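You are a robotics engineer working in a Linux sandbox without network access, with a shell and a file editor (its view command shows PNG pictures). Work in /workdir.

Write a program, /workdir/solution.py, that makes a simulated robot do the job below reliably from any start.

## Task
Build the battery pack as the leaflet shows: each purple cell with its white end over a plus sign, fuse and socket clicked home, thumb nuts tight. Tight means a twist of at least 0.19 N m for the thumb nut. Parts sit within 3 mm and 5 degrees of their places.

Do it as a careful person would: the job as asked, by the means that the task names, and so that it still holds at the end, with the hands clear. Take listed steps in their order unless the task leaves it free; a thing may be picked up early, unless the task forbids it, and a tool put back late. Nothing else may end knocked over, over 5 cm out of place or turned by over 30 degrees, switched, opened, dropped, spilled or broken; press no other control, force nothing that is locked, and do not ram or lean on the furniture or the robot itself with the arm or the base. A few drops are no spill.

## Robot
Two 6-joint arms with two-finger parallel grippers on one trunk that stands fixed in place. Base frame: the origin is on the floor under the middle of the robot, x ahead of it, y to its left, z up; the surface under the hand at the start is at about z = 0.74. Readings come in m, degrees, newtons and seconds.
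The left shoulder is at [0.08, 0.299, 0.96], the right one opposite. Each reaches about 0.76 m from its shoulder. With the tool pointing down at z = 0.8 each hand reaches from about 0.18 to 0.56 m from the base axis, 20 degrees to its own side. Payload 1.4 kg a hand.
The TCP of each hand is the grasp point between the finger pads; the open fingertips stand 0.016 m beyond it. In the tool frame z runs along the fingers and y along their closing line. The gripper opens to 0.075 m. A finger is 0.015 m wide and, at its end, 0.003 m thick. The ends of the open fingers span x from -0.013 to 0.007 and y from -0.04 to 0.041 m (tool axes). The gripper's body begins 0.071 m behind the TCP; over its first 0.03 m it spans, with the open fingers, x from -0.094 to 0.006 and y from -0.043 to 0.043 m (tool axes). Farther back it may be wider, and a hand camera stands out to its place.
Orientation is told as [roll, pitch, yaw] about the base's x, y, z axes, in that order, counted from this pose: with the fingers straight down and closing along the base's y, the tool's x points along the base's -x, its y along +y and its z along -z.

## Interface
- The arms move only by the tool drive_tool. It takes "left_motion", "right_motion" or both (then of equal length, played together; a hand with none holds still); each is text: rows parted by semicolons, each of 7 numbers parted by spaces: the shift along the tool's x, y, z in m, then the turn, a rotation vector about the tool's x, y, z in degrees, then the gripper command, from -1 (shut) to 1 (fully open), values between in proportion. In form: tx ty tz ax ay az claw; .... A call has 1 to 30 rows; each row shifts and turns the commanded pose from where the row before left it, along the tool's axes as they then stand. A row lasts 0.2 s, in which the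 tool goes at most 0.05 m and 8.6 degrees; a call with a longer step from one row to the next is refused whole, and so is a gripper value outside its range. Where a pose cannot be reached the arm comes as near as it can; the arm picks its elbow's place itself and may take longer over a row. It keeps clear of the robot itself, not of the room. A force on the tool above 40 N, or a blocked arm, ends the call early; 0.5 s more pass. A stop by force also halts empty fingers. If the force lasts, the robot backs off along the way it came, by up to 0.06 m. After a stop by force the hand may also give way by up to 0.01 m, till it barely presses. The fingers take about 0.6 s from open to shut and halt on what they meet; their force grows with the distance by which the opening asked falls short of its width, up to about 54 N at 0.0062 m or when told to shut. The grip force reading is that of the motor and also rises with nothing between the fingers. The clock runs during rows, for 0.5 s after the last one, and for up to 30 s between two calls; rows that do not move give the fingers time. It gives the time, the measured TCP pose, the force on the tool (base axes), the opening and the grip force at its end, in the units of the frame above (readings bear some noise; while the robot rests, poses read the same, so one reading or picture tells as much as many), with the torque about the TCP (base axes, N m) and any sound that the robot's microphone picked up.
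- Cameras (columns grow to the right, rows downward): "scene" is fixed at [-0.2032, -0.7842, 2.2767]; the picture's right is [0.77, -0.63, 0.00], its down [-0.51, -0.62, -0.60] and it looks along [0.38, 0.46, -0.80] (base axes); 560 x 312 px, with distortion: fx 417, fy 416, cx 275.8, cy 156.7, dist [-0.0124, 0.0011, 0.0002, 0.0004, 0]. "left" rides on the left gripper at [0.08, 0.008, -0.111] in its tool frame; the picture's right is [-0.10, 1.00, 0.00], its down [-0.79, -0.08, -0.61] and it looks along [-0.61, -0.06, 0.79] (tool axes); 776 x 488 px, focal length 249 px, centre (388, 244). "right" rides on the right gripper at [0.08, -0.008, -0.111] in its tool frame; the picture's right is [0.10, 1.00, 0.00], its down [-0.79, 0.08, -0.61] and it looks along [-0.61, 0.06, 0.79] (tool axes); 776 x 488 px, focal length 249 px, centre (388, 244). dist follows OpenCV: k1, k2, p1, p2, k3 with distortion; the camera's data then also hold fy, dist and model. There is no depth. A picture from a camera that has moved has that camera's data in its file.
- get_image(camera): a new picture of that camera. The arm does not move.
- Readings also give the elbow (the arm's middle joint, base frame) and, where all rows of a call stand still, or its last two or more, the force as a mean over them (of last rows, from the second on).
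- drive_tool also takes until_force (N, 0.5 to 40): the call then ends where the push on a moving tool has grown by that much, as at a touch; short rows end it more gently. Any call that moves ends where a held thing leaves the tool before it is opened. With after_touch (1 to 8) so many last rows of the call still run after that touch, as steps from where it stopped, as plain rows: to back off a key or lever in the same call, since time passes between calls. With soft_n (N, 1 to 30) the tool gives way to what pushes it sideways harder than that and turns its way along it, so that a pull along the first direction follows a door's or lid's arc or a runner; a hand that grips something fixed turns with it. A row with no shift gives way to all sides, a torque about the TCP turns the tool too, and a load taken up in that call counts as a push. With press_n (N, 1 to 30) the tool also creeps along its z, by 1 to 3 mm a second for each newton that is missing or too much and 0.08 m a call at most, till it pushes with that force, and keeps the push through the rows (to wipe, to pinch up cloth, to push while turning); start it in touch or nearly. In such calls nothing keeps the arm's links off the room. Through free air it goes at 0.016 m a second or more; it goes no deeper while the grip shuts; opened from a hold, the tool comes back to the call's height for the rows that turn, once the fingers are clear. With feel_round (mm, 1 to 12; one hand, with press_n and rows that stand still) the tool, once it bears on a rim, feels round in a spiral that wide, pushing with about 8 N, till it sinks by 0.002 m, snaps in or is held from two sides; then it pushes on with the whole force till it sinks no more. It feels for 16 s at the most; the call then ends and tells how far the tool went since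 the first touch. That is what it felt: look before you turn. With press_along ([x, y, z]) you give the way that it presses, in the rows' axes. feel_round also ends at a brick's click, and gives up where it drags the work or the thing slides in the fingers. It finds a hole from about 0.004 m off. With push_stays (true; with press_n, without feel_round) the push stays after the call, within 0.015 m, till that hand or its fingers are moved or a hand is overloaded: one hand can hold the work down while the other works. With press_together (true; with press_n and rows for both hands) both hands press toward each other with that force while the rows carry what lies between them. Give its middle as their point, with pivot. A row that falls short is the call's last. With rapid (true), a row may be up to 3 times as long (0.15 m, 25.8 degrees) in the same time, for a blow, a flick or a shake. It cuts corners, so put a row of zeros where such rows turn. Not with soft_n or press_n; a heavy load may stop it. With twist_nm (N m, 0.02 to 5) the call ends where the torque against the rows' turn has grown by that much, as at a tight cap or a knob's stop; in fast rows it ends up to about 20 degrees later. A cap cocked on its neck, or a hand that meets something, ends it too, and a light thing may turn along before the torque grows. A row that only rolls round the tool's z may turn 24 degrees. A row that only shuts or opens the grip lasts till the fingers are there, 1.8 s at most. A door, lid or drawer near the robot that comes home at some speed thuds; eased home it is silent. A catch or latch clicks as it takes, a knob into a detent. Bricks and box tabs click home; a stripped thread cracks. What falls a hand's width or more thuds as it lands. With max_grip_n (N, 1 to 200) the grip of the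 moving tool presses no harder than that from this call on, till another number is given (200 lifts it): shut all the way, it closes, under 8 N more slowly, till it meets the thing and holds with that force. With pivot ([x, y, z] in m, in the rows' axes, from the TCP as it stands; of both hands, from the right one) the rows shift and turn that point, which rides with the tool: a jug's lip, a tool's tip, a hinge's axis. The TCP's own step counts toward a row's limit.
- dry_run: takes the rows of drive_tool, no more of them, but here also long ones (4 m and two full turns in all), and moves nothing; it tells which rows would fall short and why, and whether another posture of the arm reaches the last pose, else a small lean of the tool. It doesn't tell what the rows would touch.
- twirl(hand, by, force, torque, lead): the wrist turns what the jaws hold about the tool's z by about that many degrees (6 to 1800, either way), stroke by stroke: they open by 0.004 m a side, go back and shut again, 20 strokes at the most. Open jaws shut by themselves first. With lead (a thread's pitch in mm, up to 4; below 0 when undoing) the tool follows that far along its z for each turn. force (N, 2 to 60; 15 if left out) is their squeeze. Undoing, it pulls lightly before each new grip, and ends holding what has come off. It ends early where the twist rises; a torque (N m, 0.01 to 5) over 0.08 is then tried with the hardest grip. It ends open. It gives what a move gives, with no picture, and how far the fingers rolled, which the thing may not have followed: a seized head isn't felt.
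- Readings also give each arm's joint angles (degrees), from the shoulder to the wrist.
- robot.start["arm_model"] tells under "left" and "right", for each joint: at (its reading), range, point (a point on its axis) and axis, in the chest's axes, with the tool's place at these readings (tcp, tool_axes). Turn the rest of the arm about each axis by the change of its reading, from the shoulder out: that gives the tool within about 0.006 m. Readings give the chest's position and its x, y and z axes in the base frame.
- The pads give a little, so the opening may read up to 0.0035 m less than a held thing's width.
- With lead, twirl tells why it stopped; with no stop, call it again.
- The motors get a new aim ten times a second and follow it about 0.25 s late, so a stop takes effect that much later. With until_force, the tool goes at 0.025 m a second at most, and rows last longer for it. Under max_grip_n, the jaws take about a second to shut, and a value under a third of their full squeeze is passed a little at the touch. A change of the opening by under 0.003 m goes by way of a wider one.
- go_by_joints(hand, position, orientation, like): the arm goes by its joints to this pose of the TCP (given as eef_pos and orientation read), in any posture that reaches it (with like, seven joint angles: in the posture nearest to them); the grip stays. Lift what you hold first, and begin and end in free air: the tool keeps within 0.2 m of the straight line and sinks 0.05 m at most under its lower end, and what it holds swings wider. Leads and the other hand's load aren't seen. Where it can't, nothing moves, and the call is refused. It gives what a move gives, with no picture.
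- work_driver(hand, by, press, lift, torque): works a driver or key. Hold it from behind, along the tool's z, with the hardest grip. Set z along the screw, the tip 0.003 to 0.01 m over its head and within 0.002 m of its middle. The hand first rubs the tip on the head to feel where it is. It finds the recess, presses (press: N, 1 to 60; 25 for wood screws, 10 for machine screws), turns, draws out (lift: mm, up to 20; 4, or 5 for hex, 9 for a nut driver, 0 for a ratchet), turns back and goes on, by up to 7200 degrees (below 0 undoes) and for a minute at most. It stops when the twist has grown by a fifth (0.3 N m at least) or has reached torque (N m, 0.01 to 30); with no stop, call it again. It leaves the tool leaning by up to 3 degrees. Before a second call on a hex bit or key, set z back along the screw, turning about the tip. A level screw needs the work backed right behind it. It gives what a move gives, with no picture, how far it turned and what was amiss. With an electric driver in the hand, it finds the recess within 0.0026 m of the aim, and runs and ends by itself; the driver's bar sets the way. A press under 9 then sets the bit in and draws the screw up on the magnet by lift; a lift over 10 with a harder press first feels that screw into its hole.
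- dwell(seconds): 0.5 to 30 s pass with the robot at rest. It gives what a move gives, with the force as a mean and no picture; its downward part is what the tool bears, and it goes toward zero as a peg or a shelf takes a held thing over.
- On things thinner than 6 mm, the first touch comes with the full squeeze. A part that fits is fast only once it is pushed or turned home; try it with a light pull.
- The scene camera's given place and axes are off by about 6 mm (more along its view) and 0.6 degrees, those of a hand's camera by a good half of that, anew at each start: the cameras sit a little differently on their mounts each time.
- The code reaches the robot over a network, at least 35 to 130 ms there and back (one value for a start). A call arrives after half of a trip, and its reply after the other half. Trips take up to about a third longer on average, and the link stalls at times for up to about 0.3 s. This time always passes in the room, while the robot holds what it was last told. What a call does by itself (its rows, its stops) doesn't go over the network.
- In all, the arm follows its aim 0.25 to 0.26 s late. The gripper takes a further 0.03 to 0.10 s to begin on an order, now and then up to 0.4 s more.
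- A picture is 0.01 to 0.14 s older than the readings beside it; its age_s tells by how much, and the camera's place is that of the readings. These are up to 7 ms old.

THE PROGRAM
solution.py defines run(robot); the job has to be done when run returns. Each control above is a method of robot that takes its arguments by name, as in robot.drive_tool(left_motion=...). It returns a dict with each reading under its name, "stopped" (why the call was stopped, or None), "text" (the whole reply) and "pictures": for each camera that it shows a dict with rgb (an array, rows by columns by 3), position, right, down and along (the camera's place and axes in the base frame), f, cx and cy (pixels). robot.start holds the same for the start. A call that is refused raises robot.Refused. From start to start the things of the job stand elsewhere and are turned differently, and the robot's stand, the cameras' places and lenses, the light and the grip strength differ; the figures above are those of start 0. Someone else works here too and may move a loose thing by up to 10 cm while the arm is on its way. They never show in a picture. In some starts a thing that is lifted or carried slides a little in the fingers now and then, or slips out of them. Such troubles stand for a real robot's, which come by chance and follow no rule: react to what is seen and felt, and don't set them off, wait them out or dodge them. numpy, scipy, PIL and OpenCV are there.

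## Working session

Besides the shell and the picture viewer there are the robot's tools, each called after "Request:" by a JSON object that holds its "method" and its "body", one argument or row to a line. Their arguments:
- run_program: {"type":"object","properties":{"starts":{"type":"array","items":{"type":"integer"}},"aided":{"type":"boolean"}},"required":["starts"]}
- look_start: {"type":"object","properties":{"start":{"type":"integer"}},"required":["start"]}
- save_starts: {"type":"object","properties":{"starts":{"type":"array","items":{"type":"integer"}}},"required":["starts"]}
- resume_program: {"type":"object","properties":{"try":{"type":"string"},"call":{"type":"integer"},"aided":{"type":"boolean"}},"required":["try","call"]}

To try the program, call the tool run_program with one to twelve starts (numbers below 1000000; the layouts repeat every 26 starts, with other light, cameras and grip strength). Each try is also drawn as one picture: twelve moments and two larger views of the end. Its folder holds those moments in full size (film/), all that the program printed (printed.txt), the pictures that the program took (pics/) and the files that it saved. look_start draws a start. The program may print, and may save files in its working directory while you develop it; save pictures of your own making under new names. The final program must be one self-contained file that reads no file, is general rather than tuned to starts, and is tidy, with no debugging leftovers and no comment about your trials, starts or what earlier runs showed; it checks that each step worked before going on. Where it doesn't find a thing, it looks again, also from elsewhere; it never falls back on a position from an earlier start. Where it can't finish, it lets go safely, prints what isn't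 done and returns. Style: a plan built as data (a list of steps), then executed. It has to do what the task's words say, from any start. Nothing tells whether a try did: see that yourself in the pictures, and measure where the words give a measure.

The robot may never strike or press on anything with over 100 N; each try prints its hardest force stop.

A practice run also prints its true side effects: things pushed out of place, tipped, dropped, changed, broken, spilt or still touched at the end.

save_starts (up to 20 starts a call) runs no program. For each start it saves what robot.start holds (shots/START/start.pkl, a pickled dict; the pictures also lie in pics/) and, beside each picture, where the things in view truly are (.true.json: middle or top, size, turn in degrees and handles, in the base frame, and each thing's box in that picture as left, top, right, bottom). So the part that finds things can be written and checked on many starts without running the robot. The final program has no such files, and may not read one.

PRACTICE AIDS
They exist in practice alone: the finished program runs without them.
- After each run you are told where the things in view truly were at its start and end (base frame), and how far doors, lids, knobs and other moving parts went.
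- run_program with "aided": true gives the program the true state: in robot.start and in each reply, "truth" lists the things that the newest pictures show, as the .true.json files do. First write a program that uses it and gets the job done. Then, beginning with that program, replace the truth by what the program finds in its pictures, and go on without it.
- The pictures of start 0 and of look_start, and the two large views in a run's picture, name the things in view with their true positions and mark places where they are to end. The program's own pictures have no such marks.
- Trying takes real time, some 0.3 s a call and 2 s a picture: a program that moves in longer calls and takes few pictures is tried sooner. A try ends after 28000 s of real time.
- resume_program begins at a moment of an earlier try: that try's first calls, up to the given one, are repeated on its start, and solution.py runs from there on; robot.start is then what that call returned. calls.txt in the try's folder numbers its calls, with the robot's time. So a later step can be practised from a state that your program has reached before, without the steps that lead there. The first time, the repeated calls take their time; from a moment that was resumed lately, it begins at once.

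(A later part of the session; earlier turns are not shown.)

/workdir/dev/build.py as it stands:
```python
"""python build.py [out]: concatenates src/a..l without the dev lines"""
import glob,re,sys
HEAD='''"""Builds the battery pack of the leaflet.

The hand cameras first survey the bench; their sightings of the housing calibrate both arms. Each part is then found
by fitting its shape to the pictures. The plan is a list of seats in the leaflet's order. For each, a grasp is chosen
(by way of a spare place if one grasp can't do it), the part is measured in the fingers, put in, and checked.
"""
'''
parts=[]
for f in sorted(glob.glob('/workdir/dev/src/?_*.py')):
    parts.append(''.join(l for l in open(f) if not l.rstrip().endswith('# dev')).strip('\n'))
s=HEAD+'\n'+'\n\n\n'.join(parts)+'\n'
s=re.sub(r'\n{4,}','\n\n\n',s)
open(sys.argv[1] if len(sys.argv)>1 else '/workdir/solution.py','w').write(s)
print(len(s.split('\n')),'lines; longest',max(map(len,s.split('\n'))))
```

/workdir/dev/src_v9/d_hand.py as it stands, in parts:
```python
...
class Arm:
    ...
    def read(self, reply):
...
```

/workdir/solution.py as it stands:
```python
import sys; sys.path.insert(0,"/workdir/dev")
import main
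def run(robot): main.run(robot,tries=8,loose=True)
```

```bash
cd /workdir/dev; cat src/l_job.py
```

```text
from k_handle import *  # dev

# ---------------------------------------------------------------- the job

TRIES = 12
MOST_SEARCHES = 4
# What ends one try: a trouble, or a search for a pose or a way that comes up empty.
SETBACKS = (Trouble, ValueError, IndexError)
LID_ENDS = (118, -118)
INSIDES = (*PLATES, CELL, BAR, FUSE, SOCKET, BOARD)
Step = collections.namedtuple("Step", "name action subject")


def leaflet_seats(housing, plus_sides):
    """The leaflet's steps, as the seats to fill in their order."""
    seat = functools.partial(Seat, housing)

    def plate_seat(kind, side, leans, pivot, righting):
        """A plate goes in with one end first, is drawn to the end wall, and then to its side wall."""
        way = np.multiply(((-6, -8, 46, -4.5, 0), (-6, -8, 30.5, -4.5, 0), (-6, 7, 30.5, -4.5, 0), (-6, 5, 14, 0, 0),
                           (4.5, 3, 14, 0, 0), (3, 2, 5, 0, 0), (1, 1, 0, 0, 0)), (side, 1, 1, 1, 1)).tolist()
        return seat(kind.name, kind, (36.4 * side, 40.45, 23.6), 0, 27, 8, grid(0, (0, 2, 4)), leans, pivot, [way],
                    righting=righting)

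    def cell_seat(i):
        """A cell goes in with either end first, is drawn to the plate there, and then laid level."""
        way = ((-5.5, 0, 44, 0, 12), (-5.5, 0, 31, 0, 12), (5, 0, 31, 0, 12), (5, 0, 25, 0, 2), (3, 0, 17, 0, 0), (0.5, 0, 0, 0, 0))
        drops = np.vstack([grid(0, (2, 4, 6, 8, 10)), grid((-2, 2), (5, 8)), grid((-4, 4), 8.5)])
        return seat("cell %d" % (i + 1), CELL, (0, CELL_YS[i], 16.8), 90 - 90 * plus_sides[i], 32, 23, drops,
                    ways=[np.multiply(way, (side, 1, 1, 1, side)).tolist() for side in (1, -1)])

    def bar_seat():
        """The bar goes with one end into the deeper notch, is drawn to that notch's back, and then laid level."""
        way = [(0, -4, 25, -2.5, 0), (0, -4, 9, -2.5, 0), (2.5, -4, 9, -2.5, 0), (-2.5, -4, 9, -2.5, 0),
               (0, 5, 9, -2.5, 0), (0, 3, 4, 0, 0), (0, 0.5, 0, 0, 0)]
        return seat("bar", BAR, (0, 42.2, 33.4), 0, 15, 6.5, grid(0, (0, 2)), (0, 3, 6, 9), (0, 0, -6.9), [way])

    return [
        plate_seat(BLUE_PLATE, 1, (0, 3, 6, 9, 12), (-2.6, 0, -16), 50),
        plate_seat(RED_PLATE, -1, (0, 2.5, 5), (-2.6, 0, 6), 0),
        *map(cell_seat, (0, 7, 1, 6, 2, 5, 3, 4)),
        bar_seat(),
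        seat("fuse", FUSE, (-22.2, -74, 25), 0, 11, 8, grid(0, (0, 2, 4)), (0, 3, 6), (0, 0, -10),
             push=25, snaps=True, slim=True),
        seat("socket", SOCKET, (-30.8, -103.4, 23.5), 0, 22, 8, grid(0, (0, 3, 6)), (0, 3), push=25, snaps=True),
        seat("board", BOARD, (18, -94.45, 29.5), 0, 10, 4.5, grid(0, (0, 2)), push=4),
        seat("lid", LID, (0, 0, 49), 0, 17, 6.5, grid(0, (0, 2)), (0, 3, 6, 9), (-27, 0, -6.5), jam=12, wiggles=(4.5, 6.5, 8)),
        *(seat("thumb nut %d" % (i + 1), NUT, (*stud, 59.3), 0, 8, 5.5, push=6, thread=6.1)
          for i, stud in enumerate(STUDS[[0, 3, 1, 2]]))]


class Assembler(Handler):
    """Carries out the steps of the plan, checks each, and mends what went wrong."""

    def __init__(self, robot):
        super().__init__(robot)
        self.current, self.heard, self.shaken = None, 0, False

    @property
    def clicks(self):
        """The clicks since a part was last taken."""
        return sum(arm.clicks for arm in self.arms) - self.heard

    def loose(self):
        return [thing for thing in self.scene.things if thing.kind.holds and thing not in self.placed]

    def in_the_way(self, thing, reach):
        """The loose things within reach of a thing, the nearest first."""
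        gaps = [(thing.distance(apply(other.pose, other.kind.skin[:, :3])).min(), other)
                for other in self.loose() if other is not thing]
        return [other for gap, other in sorted(gaps, key=lambda pair: pair[0]) if gap < reach]

    def next_move(self, seat):
        """The next move toward filling a seat; it may be one that clears something away. None: look first."""
        things = sorted((thing for thing in self.loose() if thing.kind is seat.kind), key=lambda thing: (
            thing is not self.current, lies_level(thing), np.linalg.norm(thing.place - seat.place)))
        if not things or not things[0].sure:
            self.make_sure(things[0] if things else Thing(seat.kind, seat.pose))
            return None
        things = things[:4 if things[0] is not self.current and lies_level(things[0]) else 1]
        blockers = [other for other in self.in_the_way(things[0], 12) if lies_on(self.scene, other, things[0])]
        if not blockers:
            try:
                return plan_move(self.scene, self.arms, things, seat)
            except Crowded:
                blockers = self.in_the_way(things[0], 45)
        things[0].sure = False
        for blocker in blockers:
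            with contextlib.suppress(Trouble):
                return plan_move(self.scene, self.arms, [blocker])
        self.current = things[0]
        if things[0].failures % 2:
            self.draw_in(things[0])
        raise Trouble("the %s can't be reached" % seat.kind.name)

    def fetch(self, seat):
        """Gets a part for the seat into a hand, in a grasp with which it can be put in; unless it lies there already."""
        for _ in range(12):
            thing = self.current
            if thing and thing.kind is seat.kind and thing.sure and thing.failures % 2 and seat.holds(thing.pose):
                return thing
            move = self.next_move(seat)
            if move and not move.thing.sure:
                self.make_sure(move.thing)
            elif move:
                self.current, self.heard = move.thing, self.heard + self.clicks
                self.take(move)
                if move.spare is None:
                    return move.thing
                self.put_away(move.spare)
        raise Trouble("no grasp takes the %s to its place" % seat.kind.name)

    def is_seated(self, seat, thing):
        """Looks whether a part sits in its seat: from where the hand is and, in doubt, from several sides."""
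        def seen_in_seat(views):
            thing.pose = seat.home(left)
            fit = locate(self.scene, thing, views, 1.2, 2, seat.kind in (CELL, SOCKET), 4, 4)
            [show("seat %.2f" % fit.score, view, seat.place, 25 + 0.45 * seat.kind.size.max(), [(e, o)]) for view, e, o in zip(views, fit.edges, fit.own)]  # dev
            log("  seat", fit.score, fit.share, "miss", *seat.miss(fit.pose), difference(fit.pose, seat.home(fit.pose)) * [1, 1, 1, 57, 57, 57])  # dev
            thing.pose, thing.score = fit.pose, fit.score
            return fit.score * seat.holds(fit.pose)

        left = thing.pose
        if seen_in_seat([self.sight_housing(self.working)]) > FAIR_SCORE + 0.05:
            return True
        views = self.close_views(thing)
        score, seated = seen_in_seat(views), thing.pose
        if score > FAIR_SCORE + 0.05:
            return True
        thing.pose = left
        thing.sure = self.look_closely(thing, views) > FAIR_SCORE
        log("  seat", thing.score, "miss", *seat.miss(thing.pose), difference(thing.pose, seat.home(thing.pose)) * [1, 1, 1, 57, 57, 57])  # dev
        if score > max(thing.score - 0.08, 0.3):
            thing.pose, thing.score = seated, max(score, FAINT_SCORE + 0.01)
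        return seat.holds(thing.pose) and thing.score > FAINT_SCORE

    def bed_in(self, seat, thing):
        """Checks a part that has been left in its seat; presses it if it stands proud or has not clicked home."""
        if seat.kind is LID:
            return self.bed_lid(seat, thing)
        for force in (MOST_PRESS_N, HARD_PUSH_N, None) if seat.snaps else (10, 20, None):
            seated = self.is_seated(seat, thing)
            if self.clicks and (seated or thing.score < FAIR_SCORE) if seat.snaps else seated:
                return
            sideways, height = seat.miss(thing.pose)
            if not force or thing.score < FAINT_SCORE or sideways > 7 or height > seat.entry / 2 + 2:
                raise Trouble("the %s does not sit in its place" % seat.name)
            self.press(thing, force)

    def bed_lid(self, seat, lid):
        """The lid wedges on its studs easily, and pictures show that badly. So both ends are pressed, and felt to be down."""
        lid.pose = seat.home(lid.pose)
        for _ in range(2):
            if all([self.press_end(lid, (0, y, 0)) for y in LID_ENDS]):
                return
        raise Trouble("the lid does not sit in its place")

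    def tighten(self, seat, nut):
        """Screws a nut down till it is tight, and checks that it has come down on the lid."""
        nut.pose, down = seat.pose, copy.copy(seat)
        down.pose = shift(z=-seat.thread) @ seat.pose
        for _ in range(3):
            torque = self.screw_down(nut, nut.place[2] - down.pose[2, 3])
            if self.is_seated(down, nut) and torque > TIGHT_NM:
                return
            if down.miss(nut.pose)[0] > 5.5 or nut.score < FAINT_SCORE:
                raise Trouble("the %s has come off its stud" % seat.name)
        raise Stuck("the %s does not get tight" % seat.name)

    def recover(self):
        """After a trouble: puts away what the hand still holds, or notes where it fell."""
        if self.current:
            self.current.failures += 1
        self.shaken |= bool(self.working) and self.housing.distance([self.working.tool[:3, 3] * [1, 1, 0]])[0] < 80
        if self.load and self.load.arm.gap > 0.8:
            try:
                self.back_off(self.load.arm)
                self.put_away()
            except SETBACKS:
                log("PUT AWAY", __import__("traceback").format_exc())  # dev
                self.touch_down()
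        if self.load:
            thing = self.load.thing
            self.let_go(min(self.load.arm.gap + 9, FULL_GAP))
            thing.pose, thing.score, thing.sure = pose(thing.place * [1, 1, 0]) @ thing.kind.rests[0], 0.0, False

    def persist(self, name, action, tries, thing=None):
        """Tries an action till it works. Tells whether it did."""
        self.current, troubles = thing, []
        while len(troubles) < tries and sum(isinstance(trouble, Missing) for trouble in troubles) < MOST_SEARCHES:
            try:
                action()
                return True
            except SETBACKS as trouble:
                troubles.append(trouble)
                print("%s: %s" % (name, trouble))
                log("TROUBLE", trouble if isinstance(trouble, Trouble) else __import__("traceback").format_exc())  # dev
                self.recover()
        return False

    def shut_in(self, seats):
        """The parts behind the housing that would be hard to reach once their turn has come."""
        def cost(thing, others):
            scene = copy.copy(self.scene)
            scene.things = scene.things + others
            return best_grasp(Source(scene, self.arms, thing))[0]

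        for thing in self.loose():
            if thing.place[0] > self.housing.place[0] and self.housing.distance([thing.place])[0] < 130:
                earlier = itertools.takewhile(lambda seat: seat.kind is not thing.kind, seats)
                log("  behind", thing.kind.name, thing.place, cost(thing, []), cost(thing, [Thing(s.kind, s.pose) for s in itertools.takewhile(lambda seat: seat.kind is not thing.kind, seats)]))  # dev
                if cost(thing, [Thing(seat.kind, seat.pose) for seat in earlier]) > cost(thing, []) + REGRASP_COST:
                    yield thing

    def bring_near(self, thing):
        """A step: moves a part to an easier place. If that fails, the part's own step is left to cope."""
        def action():
            if not thing.sure:
                self.make_sure(thing)
            move = plan_move(self.scene, self.arms, [thing])
            self.take(move)
            self.put_away(move.spare)

        self.persist("far " + thing.kind.name, action, 3, thing)

    def has_come_out(self, thing, views):
        """Whether a part that was put in is now clearly seen to lie elsewhere."""
        seat, seated, views = self.placed[thing], thing.pose, best_views(views, thing.place, 3)
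        fit = views and locate(self.scene, thing, views, 1.2, 2, False, 4, 4)
        if fit: log("  audit", seat.name, fit.score, *seat.miss(fit.pose))  # dev
        with contextlib.suppress(Trouble):
            if not (fit and fit.score > FAINT_SCORE and seat.holds(fit.pose) or self.is_seated(seat, thing)):
                self.make_sure(thing)
                if thing.score > FAIR_SCORE and not seat.holds(thing.pose):
                    return True
        thing.pose = seated
        self.scene.things += [thing] * (thing not in self.scene.things)
        return False

    def look_over(self, kinds):
        """A step: looks whether the parts of these kinds are still in their seats, and puts back any that has come out."""
        def action():
            views = self.views_of(np.mean([thing.place for thing in things], 0), 3, HIGH_SPOTS[:2])
            strays[:] = [thing for thing in things if self.has_come_out(thing, views)]

        things, strays, current = [thing for thing in self.placed if thing.kind in kinds], [], self.current
        if things and not any(thing.kind is LID for thing in self.placed):
            self.persist("check", action, 2)
        self.shaken = False
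        for seat, thing in [(self.placed.pop(thing), thing) for thing in strays]:
            print("%s: it has come out" % seat.name)
            self.fill(seat, thing)
        self.current = current

    def fill(self, seat, part=None):
        """A step: puts a part in its seat. After a trouble near the housing, the parts in it are checked first."""
        def action():
            if self.shaken and (not self.current or self.current.sure and not self.over_housing(self.current.place)):
                self.look_over(INSIDES)
            thing = self.fetch(seat)
            if self.load:
                self.insert(seat)
            self.bed_in(seat, thing)
            if seat.thread:
                self.tighten(seat, thing)
            else:
                thing.pose = seat.home(thing.pose)
            self.placed[thing] = seat

        if not self.persist(seat.name, action, TRIES, part):
            raise Stuck("the %s could not be put in" % seat.name)


def build_plan(assembler, plus_sides):
    """The steps: parts that would get shut in are brought near; then each seat is filled, with checks before covering."""
    seats = leaflet_seats(assembler.housing.pose, plus_sides)
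    plan = [Step("far " + thing.kind.name, assembler.bring_near, thing) for thing in assembler.shut_in(seats)]
    for seat in seats:
        if seat.kind in (BAR, LID):
            plan.append(Step("check before the " + seat.name, assembler.look_over, INSIDES))
        plan.append(Step(seat.name, assembler.fill, seat))
    return plan


def run(robot):
    assembler, plan = Assembler(robot), None
    try:
        plan = build_plan(assembler, assembler.survey())
        while plan:
            plan[0].action(plan[0].subject)
            plan.pop(0)
        print("The battery pack is built.")
    except (Stuck, *SETBACKS) as reason:
        print("Stopped, as %s. Not done: %s." % (reason, ", ".join(step.name for step in plan) if plan else "all steps"))
    with contextlib.suppress(*SETBACKS):
        assembler.recover()
        assembler.park()
```

```bash
cd /workdir/dev; python - <<'E'
s=open('build.py').read()
s=s.replace("""The plan is a list of seats in the leaflet's order. For each, a grasp is chosen
(by way of a spare place if one grasp can't do it), the part is measured in the fingers, put in, and checked.""","""The plan is a list of steps in the leaflet's order. For each part, a grasp is
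chosen (by way of a spare place if one grasp can't do it), and the part is measured in the fingers, put in and checked.""")
open('build.py','w').write(s)
E
python build.py; cd /workdir; python -c "import solution; print('ok')"; grep -nE "\b(log|show|note|HOOKS)\b\(|HOOKS|# dev|open\(|pickle|truth" solution.py | head -20; head -30 solution.py; python -m pyflakes solution.py 2>&1 | head
```

```text
3135 lines; longest 140
ok
1451:    cost = np.log(np.linalg.norm(ways, axis=1)) + 1.5 * np.maximum(0.75 - unit(ways)[:, 2], 0)
2389:                costs = np.log(np.linalg.norm(ways, axis=1)) + 2.5 * np.maximum(0.72 - unit(ways)[:, 2], 0)
2390:                offers.append((np.sort(costs)[:25].mean() - 0.02 * np.log(len(costs)) - 0.05 * (arm is self.working),
"""Builds the battery pack of the leaflet.

The hand cameras first survey the bench; their sightings of the housing calibrate both arms. Each part is then found
by fitting its shape to the pictures. The plan is a list of steps in the leaflet's order. For each part, a grasp is
chosen (by way of a spare place if one grasp can't do it), and the part is measured in the fingers, put in and checked.
"""

import collections
import contextlib
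import copy
import functools
import itertools

import cv2
import numpy as np
from scipy.linalg import block_diag
from scipy.spatial import ConvexHull, cKDTree
from scipy.spatial.transform import Rotation

# ---------------------------------------------------------------- poses
# Lengths are in mm. A pose is a 4 x 4 matrix. Heights count from the bench top.

BENCH_Z = 740.0
X, Y, Z = np.eye(3)


def unit(v):
    return v / (np.linalg.norm(v, axis=-1, keepdims=True) + 1e-12)
python3.13: No module named pyflakes
```

Request:
{"method": "run_program", "body": {
  "starts": [37,38,43,49,30,55],
  "aided": false
}}

```text
start 37: the program ran to its end; ended at 2991 s after 1269 calls; force stops 0; side effects: none; picture: runs/042_start37/film.png
truly, at the start (base frame, m): battery cell middle [0.362, 0.248, 0.753], turned -93.0 degrees; battery cell middle [0.359, 0.206, 0.753], turned -93.0 degrees; battery cell middle [0.357, 0.164, 0.753], turned -93.0 degrees; battery cell middle [0.562, 0.078, 0.749], turned -7.0 degrees; battery cell middle [0.259, 0.31, 0.749], turned -90.0 degrees; battery cell middle [0.279, 0.211, 0.753], turned -93.0 degrees; battery cell middle [0.277, 0.169, 0.753], turned -93.0 degrees; battery cell middle [0.275, 0.127, 0.753], turned -93.0 degrees; contact plate middle [0.49, 0.217, 0.761], turned -63.0 degrees; contact plate middle [0.53, 0.237, 0.761], turned -63.0 degrees; control board middle [0.56, -0.037, 0.753], turned 129.0 degrees; hold-down bar middle [0.302, -0.354, 0.747], turned -50.0 degrees; pack lid middle [0.283, -0.085, 0.759], turned -87.0 degrees; fuse middle [0.514, -0.438, 0.75], turned -127.0 degrees; output socket middle [0.576, -0.448, 0.756], turned 144.0 degrees; thumb nut middle [0.38, -0.062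, 0.747], turned -155.0 degrees
truly, at the end (base frame, m): battery cell middle [0.467, -0.053, 0.759], turned -90.0 degrees; battery cell middle [0.469, 0.013, 0.759], turned -90.0 degrees; battery cell middle [0.469, 0.035, 0.759], turned -90.0 degrees; battery cell middle [0.468, -0.12, 0.759], turned 90.0 degrees; battery cell middle [0.468, -0.009, 0.759], turned 90.0 degrees; battery cell middle [0.469, -0.031, 0.759], turned 90.0 degrees; battery cell middle [0.469, -0.075, 0.759], turned -90.0 degrees; battery cell middle [0.468, -0.098, 0.759], turned 90.0 degrees; contact plate middle [0.431, -0.042, 0.766], turned -90.0 degrees; contact plate middle [0.505, -0.042, 0.766], turned -90.0 degrees; control board middle [0.485, -0.177, 0.772], turned -90.0 degrees; hold-down bar middle [0.468, -0.041, 0.776], turned 90.0 degrees; pack lid middle [0.469, -0.083, 0.791], turned -90.0 degrees; fuse middle [0.446, -0.156, 0.767], turned 90.0 degrees; output socket middle [0.436, -0.185, 0.766], turned -90.0 degrees; thumb nut middle [0.495, 0.06, 0.795], turned 173.0 degrees
The battery pack is built.

start 38: the program ran to its end; ended at 808 s after 381 calls; force stops 0; side effects: none; picture: runs/042_start38/film.png
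truly, at the start (base frame, m): battery cell middle [0.337, 0.188, 0.753], turned -90.0 degrees; battery cell middle [0.337, 0.146, 0.753], turned -90.0 degrees; battery cell middle [0.337, 0.104, 0.753], turned -90.0 degrees; battery cell middle [0.573, -0.105, 0.749], turned -20.0 degrees; battery cell middle [0.257, 0.187, 0.753], turned -90.0 degrees; battery cell middle [0.257, 0.145, 0.753], turned -90.0 degrees; battery cell middle [0.257, 0.103, 0.753], turned -90.0 degrees; battery cell middle [0.257, 0.061, 0.753], turned -90.0 degrees; contact plate middle [0.446, 0.178, 0.761], turned -104.0 degrees; contact plate middle [0.489, 0.167, 0.761], turned -104.0 degrees; control board middle [0.596, -0.544, 0.75], turned -45.0 degrees; hold-down bar middle [0.292, -0.404, 0.747], turned -46.0 degrees; pack lid middle [0.281, -0.145, 0.759], turned -87.0 degrees; fuse middle [0.468, -0.457, 0.75], turned 99.0 degrees; output socket middle [0.517, -0.604, 0.756], turned -111.0 degrees; thumb nut middle [0.455, -0.326, 0.747], turned 118.0 degrees
truly, at the end (base frame, m): battery cell middle [0.337, 0.188, 0.753], turned -90.0 degrees; battery cell middle [0.337, 0.146, 0.753], turned -90.0 degrees; battery cell middle [0.337, 0.104, 0.753], turned -90.0 degrees; battery cell middle [0.573, -0.105, 0.749], turned -20.0 degrees; battery cell middle [0.257, 0.187, 0.753], turned -90.0 degrees; battery cell middle [0.257, 0.145, 0.753], turned -90.0 degrees; battery cell middle [0.257, 0.103, 0.753], turned -90.0 degrees; battery cell middle [0.257, 0.061, 0.753], turned -90.0 degrees; contact plate middle [0.446, 0.178, 0.761], turned -104.0 degrees; contact plate middle [0.489, 0.167, 0.761], turned -104.0 degrees; control board middle [0.596, -0.544, 0.75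], turned -45.0 degrees; hold-down bar middle [0.292, -0.404, 0.747], turned -46.0 degrees; pack lid middle [0.281, -0.145, 0.759], turned -87.0 degrees; fuse middle [0.468, -0.457, 0.75], turned 99.0 degrees; output socket middle [0.517, -0.604, 0.756], turned -111.0 degrees; thumb nut middle [0.455, -0.326, 0.747], turned 118.0 degrees
blue plate: the blue plate is not to be found
blue plate: the blue plate is not to be found
blue plate: the blue plate is not where it was
blue plate: the blue plate is not to be found
blue plate: the blue plate is not to be found
Stopped, as the blue plate could not be put in. Not done: blue plate, red plate, cell 1, cell 8, cell 2, cell 7, cell 3, cell 6, cell 4, cell 5, check before the bar, bar, fuse, socket, board, check before the lid, lid, thumb nut 1, thumb nut 2, thumb nut 3, thumb nut 4.

start 43: the program ran to its end; ended at 3248 s after 1354 calls; force stops 1, the hardest at 43 N; side effects: none; picture: runs/042_start43/film.png
truly, at the start (base frame, m): battery cell middle [0.43, 0.396, 0.753], turned -92.0 degrees; battery cell middle [0.429, 0.354, 0.753], turned -92.0 degrees; battery cell middle [0.428, 0.312, 0.753], turned -92.0 degrees; battery cell middle [0.614, 0.006, 0.749], turned 83.0 degrees; battery cell middle [0.35, 0.398, 0.753], turned -92.0 degrees; battery cell middle [0.349, 0.356, 0.753], turned -92.0 degrees; battery cell middle [0.348, 0.314, 0.753], turned -92.0 degrees; battery cell middle [0.347, 0.272, 0.753], turned -92.0 degrees; contact plate middle [0.526, 0.326, 0.761], turned -96.0 degrees; contact plate middle [0.569, 0.321, 0.761], turned -96.0 degrees; control board middle [0.378, -0.357, 0.764], turned -18.0 degrees; hold-down bar middle [0.357, -0.267, 0.747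], turned 101.0 degrees; pack lid middle [0.362, 0.011, 0.759], turned -90.0 degrees; fuse middle [0.566, -0.286, 0.762], turned -87.0 degrees; output socket middle [0.514, -0.204, 0.762], turned -144.0 degrees; thumb nut middle [0.437, -0.047, 0.747], turned 6.0 degrees
truly, at the end (base frame, m): battery cell middle [0.519, 0.069, 0.759], turned 90.0 degrees; battery cell middle [0.519, 0.025, 0.759], turned -90.0 degrees; battery cell middle [0.52, 0.134, 0.759], turned -90.0 degrees; battery cell middle [0.519, -0.02, 0.759], turned 90.0 degrees; battery cell middle [0.519, 0.046, 0.759], turned -90.0 degrees; battery cell middle [0.518, 0.002, 0.759], turned 90.0 degrees; battery cell middle [0.52, 0.091, 0.759], turned 90.0 degrees; battery cell middle [0.52, 0.113, 0.759], turned -90.0 degrees; contact plate middle [0.482, 0.057, 0.766], turned 90.0 degrees; contact plate middle [0.555, 0.057, 0.766], turned 90.0 degrees; control board middle [0.536, -0.076, 0.772], turned -90.0 degrees; hold-down bar middle [0.518, 0.059, 0.776], turned -90.0 degrees; pack lid middle [0.518, 0.018, 0.791], turned -90.0 degrees; fuse middle [0.496, -0.057, 0.767], turned -90.0 degrees; output socket middle [0.487, -0.086, 0.766], turned -91.0 degrees; thumb nut middle [0.545, 0.16, 0.795], turned -141.0 degrees
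cell 8: the cell can't be set down as it is held
bar: the bar does not sit in its place
The battery pack is built.

start 49: the program ran to its end; ended at 1646 s after 763 calls; force stops 0; side effects: none; picture: runs/042_start49/film.png
truly, at the start (base frame, m): battery cell middle [0.462, 0.283, 0.753], turned -75.0 degrees; battery cell middle [0.472, 0.242, 0.753], turned -75.0 degrees; battery cell middle [0.483, 0.201, 0.753], turned -75.0 degrees; battery cell middle [0.684, -0.065, 0.749], turned -161.0 degrees; battery cell middle [0.384, 0.262, 0.753], turned -75.0 degrees; battery cell middle [0.395, 0.222, 0.753], turned -75.0 degrees; battery cell middle [0.387, 0.177, 0.753], turned -75.0 degrees; battery cell middle [0.416, 0.141, 0.753], turned -75.0 degrees; contact plate middle [0.62, 0.241, 0.761], turned -96.0 degrees; contact plate middle [0.664, 0.236, 0.761], turned -96.0 degrees; control board middle [0.565, -0.489, 0.756], turned -73.0 degrees; hold-down bar middle [0.356, -0.384, 0.747], turned 67.0 degrees; pack lid middle [0.44, -0.107, 0.759], turned -90.0 degrees; fuse middle [0.544, -0.419, 0.762], turned -95.0 degrees; output socket middle [0.632, -0.453, 0.756], turned 115.0 degrees; thumb nut middle [0.475, -0.323, 0.753], turned 85.0 degrees
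truly, at the end (base frame, m): battery cell middle [0.567, -0.01, 0.759], turned 90.0 degrees; battery cell middle [0.567, -0.032, 0.759], turned 90.0 degrees; battery cell middle [0.567, -0.119, 0.759], turned 90.0 degrees; battery cell middle [0.635, 0.022, 0.749], turned 0.0 degrees; battery cell middle [0.568, -0.075, 0.759], turned -90.0 degrees; battery cell middle [0.568, -0.097, 0.759], turned 90.0 degrees; battery cell middle [0.568, 0.014, 0.759], turned -90.0 degrees; battery cell middle [0.569, 0.036, 0.759], turned -90.0 degrees; contact plate middle [0.531, -0.042, 0.766], turned 90.0 degrees; contact plate middle [0.604, -0.042, 0.766], turned -90.0 degrees; control board middle [0.565, -0.489, 0.756], turned -73.0 degrees; hold-down bar middle [0.356, -0.384, 0.747], turned 67.0 degrees; pack lid middle [0.44, -0.107, 0.759], turned -90.0 degrees; fuse middle [0.544, -0.419, 0.762], turned -95.0 degrees; output socket middle [0.632, -0.453, 0.756], turned 115.0 degrees; thumb nut middle [0.475, -0.323, 0.753], turned 85.0 degrees
cell 5: the fingers don't get round the cell
cell 5: the right arm was stopped on its way: it is held back
cell 5: the cell is not in the fingers
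cell 5: the cell can't be reached
cell 5: the cell can't be reached
cell 5: the cell is not to be found
cell 5: the cell is not to be found
cell 5: the cell is not to be found
cell 5: the cell is not to be found
Stopped, as the cell 5 could not be put in. Not done: cell 5, check before the bar, bar, fuse, socket, board, check before the lid, lid, thumb nut 1, thumb nut 2, thumb nut 3, thumb nut 4.

start 30: the program ran to its end; ended at 1804 s after 862 calls; force stops 0; side effects: none; picture: runs/042_start30/film.png
truly, at the start (base frame, m): battery cell middle [0.475, 0.242, 0.753], turned -90.0 degrees; battery cell middle [0.475, 0.2, 0.753], turned -90.0 degrees; battery cell middle [0.475, 0.158, 0.753], turned -90.0 degrees; battery cell middle [0.666, -0.081, 0.749], turned 45.0 degrees; battery cell middle [0.377, 0.247, 0.756], turned -122.0 degrees; battery cell middle [0.395, 0.2, 0.753], turned -90.0 degrees; battery cell middle [0.395, 0.158, 0.753], turned -90.0 degrees; battery cell middle [0.395, 0.116, 0.753], turned -90.0 degrees; contact plate middle [0.651, 0.167, 0.761], turned -61.0 degrees; contact plate middle [0.69, 0.189, 0.761], turned -61.0 degrees; control board middle [0.357, -0.491, 0.75], turned -81.0 degrees; hold-down bar middle [0.412, -0.455, 0.747], turned -88.0 degrees; pack lid middle [0.419, -0.144, 0.759], turned -72.0 degrees; fuse middle [0.6, -0.604, 0.744], turned 116.0 degrees; output socket middle [0.583, -0.462, 0.762], turned -49.0 degrees; thumb nut middle [0.663, -0.534, 0.747], turned -66.0 degrees
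truly, at the end (base frame, m): battery cell middle [0.568, -0.082, 0.759], turned 90.0 degrees; battery cell middle [0.569, -0.169, 0.759], turned 90.0 degrees; battery cell middle [0.569, -0.147, 0.759], turned 90.0 degrees; battery cell middle [0.569, -0.103, 0.759], turned -90.0 degrees; battery cell middle [0.569, -0.059, 0.759], turned 90.0 degrees; battery cell middle [0.569, -0.126, 0.759], turned -90.0 degrees; battery cell middle [0.569, -0.038, 0.759], turned -90.0 degrees; battery cell middle [0.569, -0.015, 0.759], turned -90.0 degrees; contact plate middle [0.533, -0.092, 0.766], turned -90.0 degrees; contact plate middle [0.605, -0.092, 0.766], turned -90.0 degrees; control board middle [0.357, -0.491, 0.75], turned -81.0 degrees; hold-down bar middle [0.569, -0.09, 0.776], turned -90.0 degrees; pack lid middle [0.419, -0.144, 0.759], turned -72.0 degrees; fuse middle [0.6, -0.604, 0.744], turned 116.0 degrees; output socket middle [0.583, -0.462, 0.762], turned -49.0 degrees; thumb nut middle [0.663, -0.534, 0.747], turned -66.0 degrees
blue plate: the hand met something: stopped in row 7 (left hand): the force on the tool changed by as much as was asked; the commanded pose now lies on the row's line, as far along as the tool got
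bar: the bar does not go in
fuse: the fingers don't get round the fuse
fuse: the fingers don't get round the fuse
fuse: the fingers don't get round the fuse
fuse: the fingers don't get round the fuse
fuse: the fingers don't get round the fuse
fuse: the fingers don't get round the fuse
fuse: the fingers don't get round the fuse
fuse: the fingers don't get round the fuse
fuse: the fingers don't get round the fuse
fuse: the fingers don't get round the fuse
fuse: the fingers don't get round the fuse
fuse: the fingers don't get round the fuse
Stopped, as the fuse could not be put in. Not done: fuse, socket, board, check before the lid, lid, thumb nut 1, thumb nut 2, thumb nut 3, thumb nut 4.

start 55: the program ran to its end; ended at 2951 s after 1310 calls; force stops 0; side effects: none; picture: runs/042_start55/film.png
truly, at the start (base frame, m): battery cell middle [0.376, 0.351, 0.753], turned -87.0 degrees; battery cell middle [0.379, 0.309, 0.753], turned -87.0 degrees; battery cell middle [0.381, 0.267, 0.753], turned -87.0 degrees; battery cell middle [0.416, 0.195, 0.753], turned 7.0 degrees; battery cell middle [0.242, 0.368, 0.753], turned 55.0 degrees; battery cell middle [0.299, 0.305, 0.753], turned -87.0 degrees; battery cell middle [0.301, 0.263, 0.753], turned -87.0 degrees; battery cell middle [0.303, 0.221, 0.753], turned -87.0 degrees; contact plate middle [0.508, 0.275, 0.761], turned -92.0 degrees; contact plate middle [0.552, 0.274, 0.761], turned -92.0 degrees; control board middle [0.319, -0.403, 0.764], turned 111.0 degrees; hold-down bar middle [0.308, -0.349, 0.747], turned -78.0 degrees; pack lid middle [0.308, -0.058, 0.759], turned -79.0 degrees; fuse middle [0.465, -0.318, 0.75], turned -116.0 degrees; output socket middle [0.496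, -0.38, 0.762], turned 0.0 degrees; thumb nut middle [0.437, -0.226, 0.747], turned -175.0 degrees
truly, at the end (base frame, m): battery cell middle [0.468, 0.041, 0.759], turned 90.0 degrees; battery cell middle [0.467, -0.048, 0.759], turned 90.0 degrees; battery cell middle [0.467, 0.063, 0.759], turned -90.0 degrees; battery cell middle [0.468, 0.085, 0.759], turned -90.0 degrees; battery cell middle [0.467, -0.003, 0.759], turned -90.0 degrees; battery cell middle [0.469, 0.018, 0.759], turned 90.0 degrees; battery cell middle [0.467, -0.026, 0.759], turned -90.0 degrees; contact plate middle [0.431, 0.008, 0.766], turned -90.0 degrees; contact plate middle [0.504, 0.007, 0.766], turned -90.0 degrees; control board middle [0.485, -0.127, 0.772], turned -90.0 degrees; hold-down bar middle [0.467, 0.009, 0.776], turned 90.0 degrees; pack lid middle [0.467, -0.032, 0.791], turned -90.0 degrees; fuse middle [0.446, -0.107, 0.767], turned 90.0 degrees; output socket middle [0.436, -0.136, 0.766], turned -90.0 degrees; thumb nut middle [0.495, 0.11, 0.795], turned 142.0 degrees; thumb nut middle [0.441, -0.176, 0.795], turned -145.0 degrees
cell 1: the cell is not where it was
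lid: the lid is not in the fingers
thumb nut 1: the nut is not to be found
The battery pack is built.
```

```bash
cd /workdir/runs; for r in 042_*; do echo $r $(ls $r/pics | wc -l) $(stat -c %y $r/pics/$(ls $r/pics | head -1) | cut -c12-19) $(stat -c %y $r/calls.txt | cut -c12-19) $(stat -c %w $r | cut -c12-19); done; ls 042_start38; head -c 1500 042_start38/calls.txt; nproc; cd ../dev; cat rp.py; cat main.py
```

```text
042_start30 416 00:00:00 00:00:00 13:37:12
042_start37 474 00:00:00 00:00:00 13:37:46
042_start38 370 00:00:00 00:00:00 13:37:12
042_start43 528 00:00:00 00:00:00 13:37:11
042_start49 528 00:00:00 00:00:00 13:37:45
042_start55 566 00:00:00 00:00:00 13:37:13
calls.txt
film
film.png
pics
printed.txt
solution.py
1 3.4 s drive_tool
2 6.8 s drive_tool
3 6.8 s get_image
4 9.1 s drive_tool
5 9.1 s get_image
6 11.7 s drive_tool
7 11.8 s get_image
8 14.0 s drive_tool
9 14.1 s get_image
10 16.6 s drive_tool
11 16.7 s get_image
12 18.7 s drive_tool
13 18.8 s get_image
14 23.5 s drive_tool
15 23.5 s get_image
16 25.5 s drive_tool
17 25.6 s get_image
18 28.2 s drive_tool
19 28.3 s get_image
20 30.3 s drive_tool
21 30.3 s get_image
22 32.9 s drive_tool
23 33.0 s get_image
24 35.0 s drive_tool
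25 35.1 s get_image
26 39.9 s drive_tool
27 42.1 s drive_tool
28 42.1 s get_image
29 44.3 s drive_tool
30 44.4 s get_image
31 47.0 s drive_tool
32 47.0 s get_image
33 49.2 s drive_tool
34 49.3 s get_image
35 51.9 s drive_tool
36 51.9 s get_image
37 54.1 s drive_tool
38 54.2 s get_image
39 58.6 s drive_tool
40 58.6 s get_image
41 60.6 s drive_tool
42 60.7 s get_image
43 63.4 s drive_tool
44 63.5 s get_image
45 65.5 s drive_tool
46 65.5 s get_image
47 68.1 s drive_tool
48 68.2 s get_image
49 70.2 s drive_tool
50 70.2 s get_image
51 93.3 s drive_tool
52 93.4 s get_image
53 96.0 s drive_tool
54 96.0 s get_image
55 98.2 s drive_tool
56 98.3 s get_image
57 100.5 s drive_tool
58 100.5 s get_image
59 103.1 s drive_tool
60 103.2 s get_image
61 106.4 s drive_tool
62 106.5 s get_image
63 111.1 s drive_tool
64 111.2 s get_image
65 117.9 s drive_tool
66 118.0 s get_image
67 124.2 s drive_tool
68 124.2 s get_image
69 127.8 s drive_tool
70 132.2 s drive_tool
71 132.3 s get_image
72 134.5 s drive_tool
73 134.5 s get_image2
"""python rp.py RUN stop "args": replays a run with the dev runner; dumps the state when a way is blocked"""
from wrap import *
import rec,main,g_scene,d_hand
run,stop=sys.argv[1],int(sys.argv[2]);os.makedirs('/tmp/rp',exist_ok=True);os.chdir('/tmp/rp')
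R=rec.Replay(run,stop);plain=g_scene.Scene.way
def way(scene,arm,goal,points,skip=()):
    try: return plain(scene,arm,goal,points,skip)
    except d_hand.Blocked:
        P(open('blocked_%d.pkl'%R.n,'wb')).dump((scene,arm,goal,points,skip));raise
g_scene.Scene.way=way
try: eval('main.run(R,%s)'%sys.argv[3])
except rec.End: pass
"""dev runner: the job with checkpoints, truth in the log, and resuming"""
from s2 import *
from l_job import *
def truth(R,kind,near):
    key={'lid':'lid','bar':'bar','blue plate':'plate','red plate':'plate'}.get(kind.name,kind.name)
    T=[(np.array(t['centre'])*1e3-[0,0,740],t.get('yaw'),t.get('tilt')) for t in (R.truth or []) if key in t['name']]
    return min(T,key=lambda t:np.linalg.norm(t[0]-near),default=None)
def start(robot):
    n=0;path=None
    if robot.start['clock']>1:
        R=json.load(open('/workdir/dev/resume.json'));path=min(list(R)[::-1],key=lambda f:round(abs(R[f]-robot.start["clock"]),1));n=int(path.split('ck_')[1].split('_')[0])
    robot=Recorder(robot,n);install(robot)
    mf=open('meas.pkl','wb')
    def meas(w,seat,fit,view):
        L=w.load;H=inv(w.housing.pose);E=inv(L.arm.error);now=E@L.pose;t=truth(robot,seat.kind,now[:3,3])
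        pickle.dump(dict(n=robot.n,name=seat.name,side=L.arm.side,now=H@now,fit=H@E@fit.pose,taken=H@E@L.arm.tool@inv(L.taken),tool=H@E@L.arm.tool,truth=t,score=fit.score,H=w.housing.pose,err=L.arm.error),mf);mf.flush()
    a_geom.HOOKS['meas']=meas
    if not path: w=Assembler(robot);w.plus=w.survey();w.views=None;log('plus',w.plus);return w
    w=load_state(path,robot);w.__class__=Assembler
    for k,v in dict(farthest=w.scene.corner[0]+300,placed={},shaken=False,current=None,searches=0,heard=0,plus=PLUS_SIDES).items(): w.__dict__.setdefault(k,v)
    for t in w.scene.things: t.__dict__.setdefault('failures',0);t.__dict__.setdefault('tried',[]);t.__dict__.setdefault('sure',t.score>.75 and t.kind not in(FUSE,SOCKET,BOARD))
    for a in w.arms:
        a.robot=robot;a.read(robot.start)
        if 'goal' not in a.__dict__: a.goal,a.drag,a.lag=a.aim,np.zeros(6),np.zeros(6)
    return w
def dropper(w,steps,seed):
    """practice only: lets the load fall once in each of these steps, somewhere on its first long carry"""
    rnd=np.random.default_rng(seed);plain=Arm.send;todo=set(steps)
    def send(arm,aims,**o):
        if not(w.load and w.step in todo and len(aims)>9 and not o): return plain(arm,aims,**o)
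        todo.discard(w.step);k=int(rnd.uniform(.25,1)*(len(aims)-2));keep=arm.opening
        claw=lambda v:np.clip(2*v/FULL_GAP-1,-1,1)
        if not plain(arm,aims[:k]): return False
        arm.opening=min(w.load.width+14,75);plain(arm,aims[k:k+2]);arm.opening=0;plain(arm,[arm.aim]*3)
        arm.goal,arm.aim,arm.drag,arm.astray,arm.stopped=arm.joints,arm.aim,np.zeros(6),True,'PRACTICE DROP'
        log('DROPPED',w.load.thing.kind.name,'at',w.load.pose[:3,3].round(),'housing',w.housing.place.round());return False
    Arm.send=send
def run(robot,skip=(),last=99,tries=4,near=True,drops=(),seed=0,pre=None,bias=0,loose=False):
    import l_job;l_job.TRIES=tries;stuck=0
    w=start(robot);R=w.arms[0].robot;w.step=getattr(w,'step',0)
    if drops: dropper(w,drops,seed+int(robot.start['clock']*10+1e4*robot.start['left_eef_pos'][0]))
    try:
        plan=leaflet_seats(w.housing.pose,w.plus)
        w.step=getattr(w,'step',0)
        if bias:
            rnd=np.random.default_rng(int(1e4*robot.start['left_eef_pos'][0]))
            for s in plan:
                if s.push:
                    a=rnd.uniform(0,7);b=bias*np.array([np.cos(a),np.sin(a),0]) if s.kind is not FUSE else np.array([0,rnd.choice([-2,2]),0])
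                    s.pose=shift(*b)@s.pose;s.place=s.pose[:3,3];log('BIAS',s.name,b)
        if loose:
            for s in plan: s.thread=0
        if pre=='lid':
            lid=[t for t in w.placed if t.kind is LID][0];w.bed_lid(plan[14],lid);log('truth',truth(R,LID,lid.place))
        if w.step==0 and near and not getattr(w,'neared',0):
            checkpoint(w,'near')
            for t in list(w.shut_in(plan)): log('BRING NEAR',t.kind.name);w.bring_near(t)
            w.neared=1
        while w.step<min(len(plan),last):
            seat=plan[w.step]
            if w.step not in skip:
                checkpoint(w,seat.name)
                try:
                    if seat.kind in (BAR,LID): w.look_over(INSIDES)
                    w.fill(seat)
                except Stuck as e:
                    log('STUCK',e);print('STUCK',e);stuck+=1
                    break
                log('truth',truth(R,seat.kind,seat.place),'seat',seat.place)
            w.step+=1
        w.park();print('done')
    except Exception: log(traceback.format_exc());print(traceback.format_exc()[-300:])
    checkpoint(w,'end');import resource;log('mem',resource.getrusage(0).ru_maxrss//1000)
```

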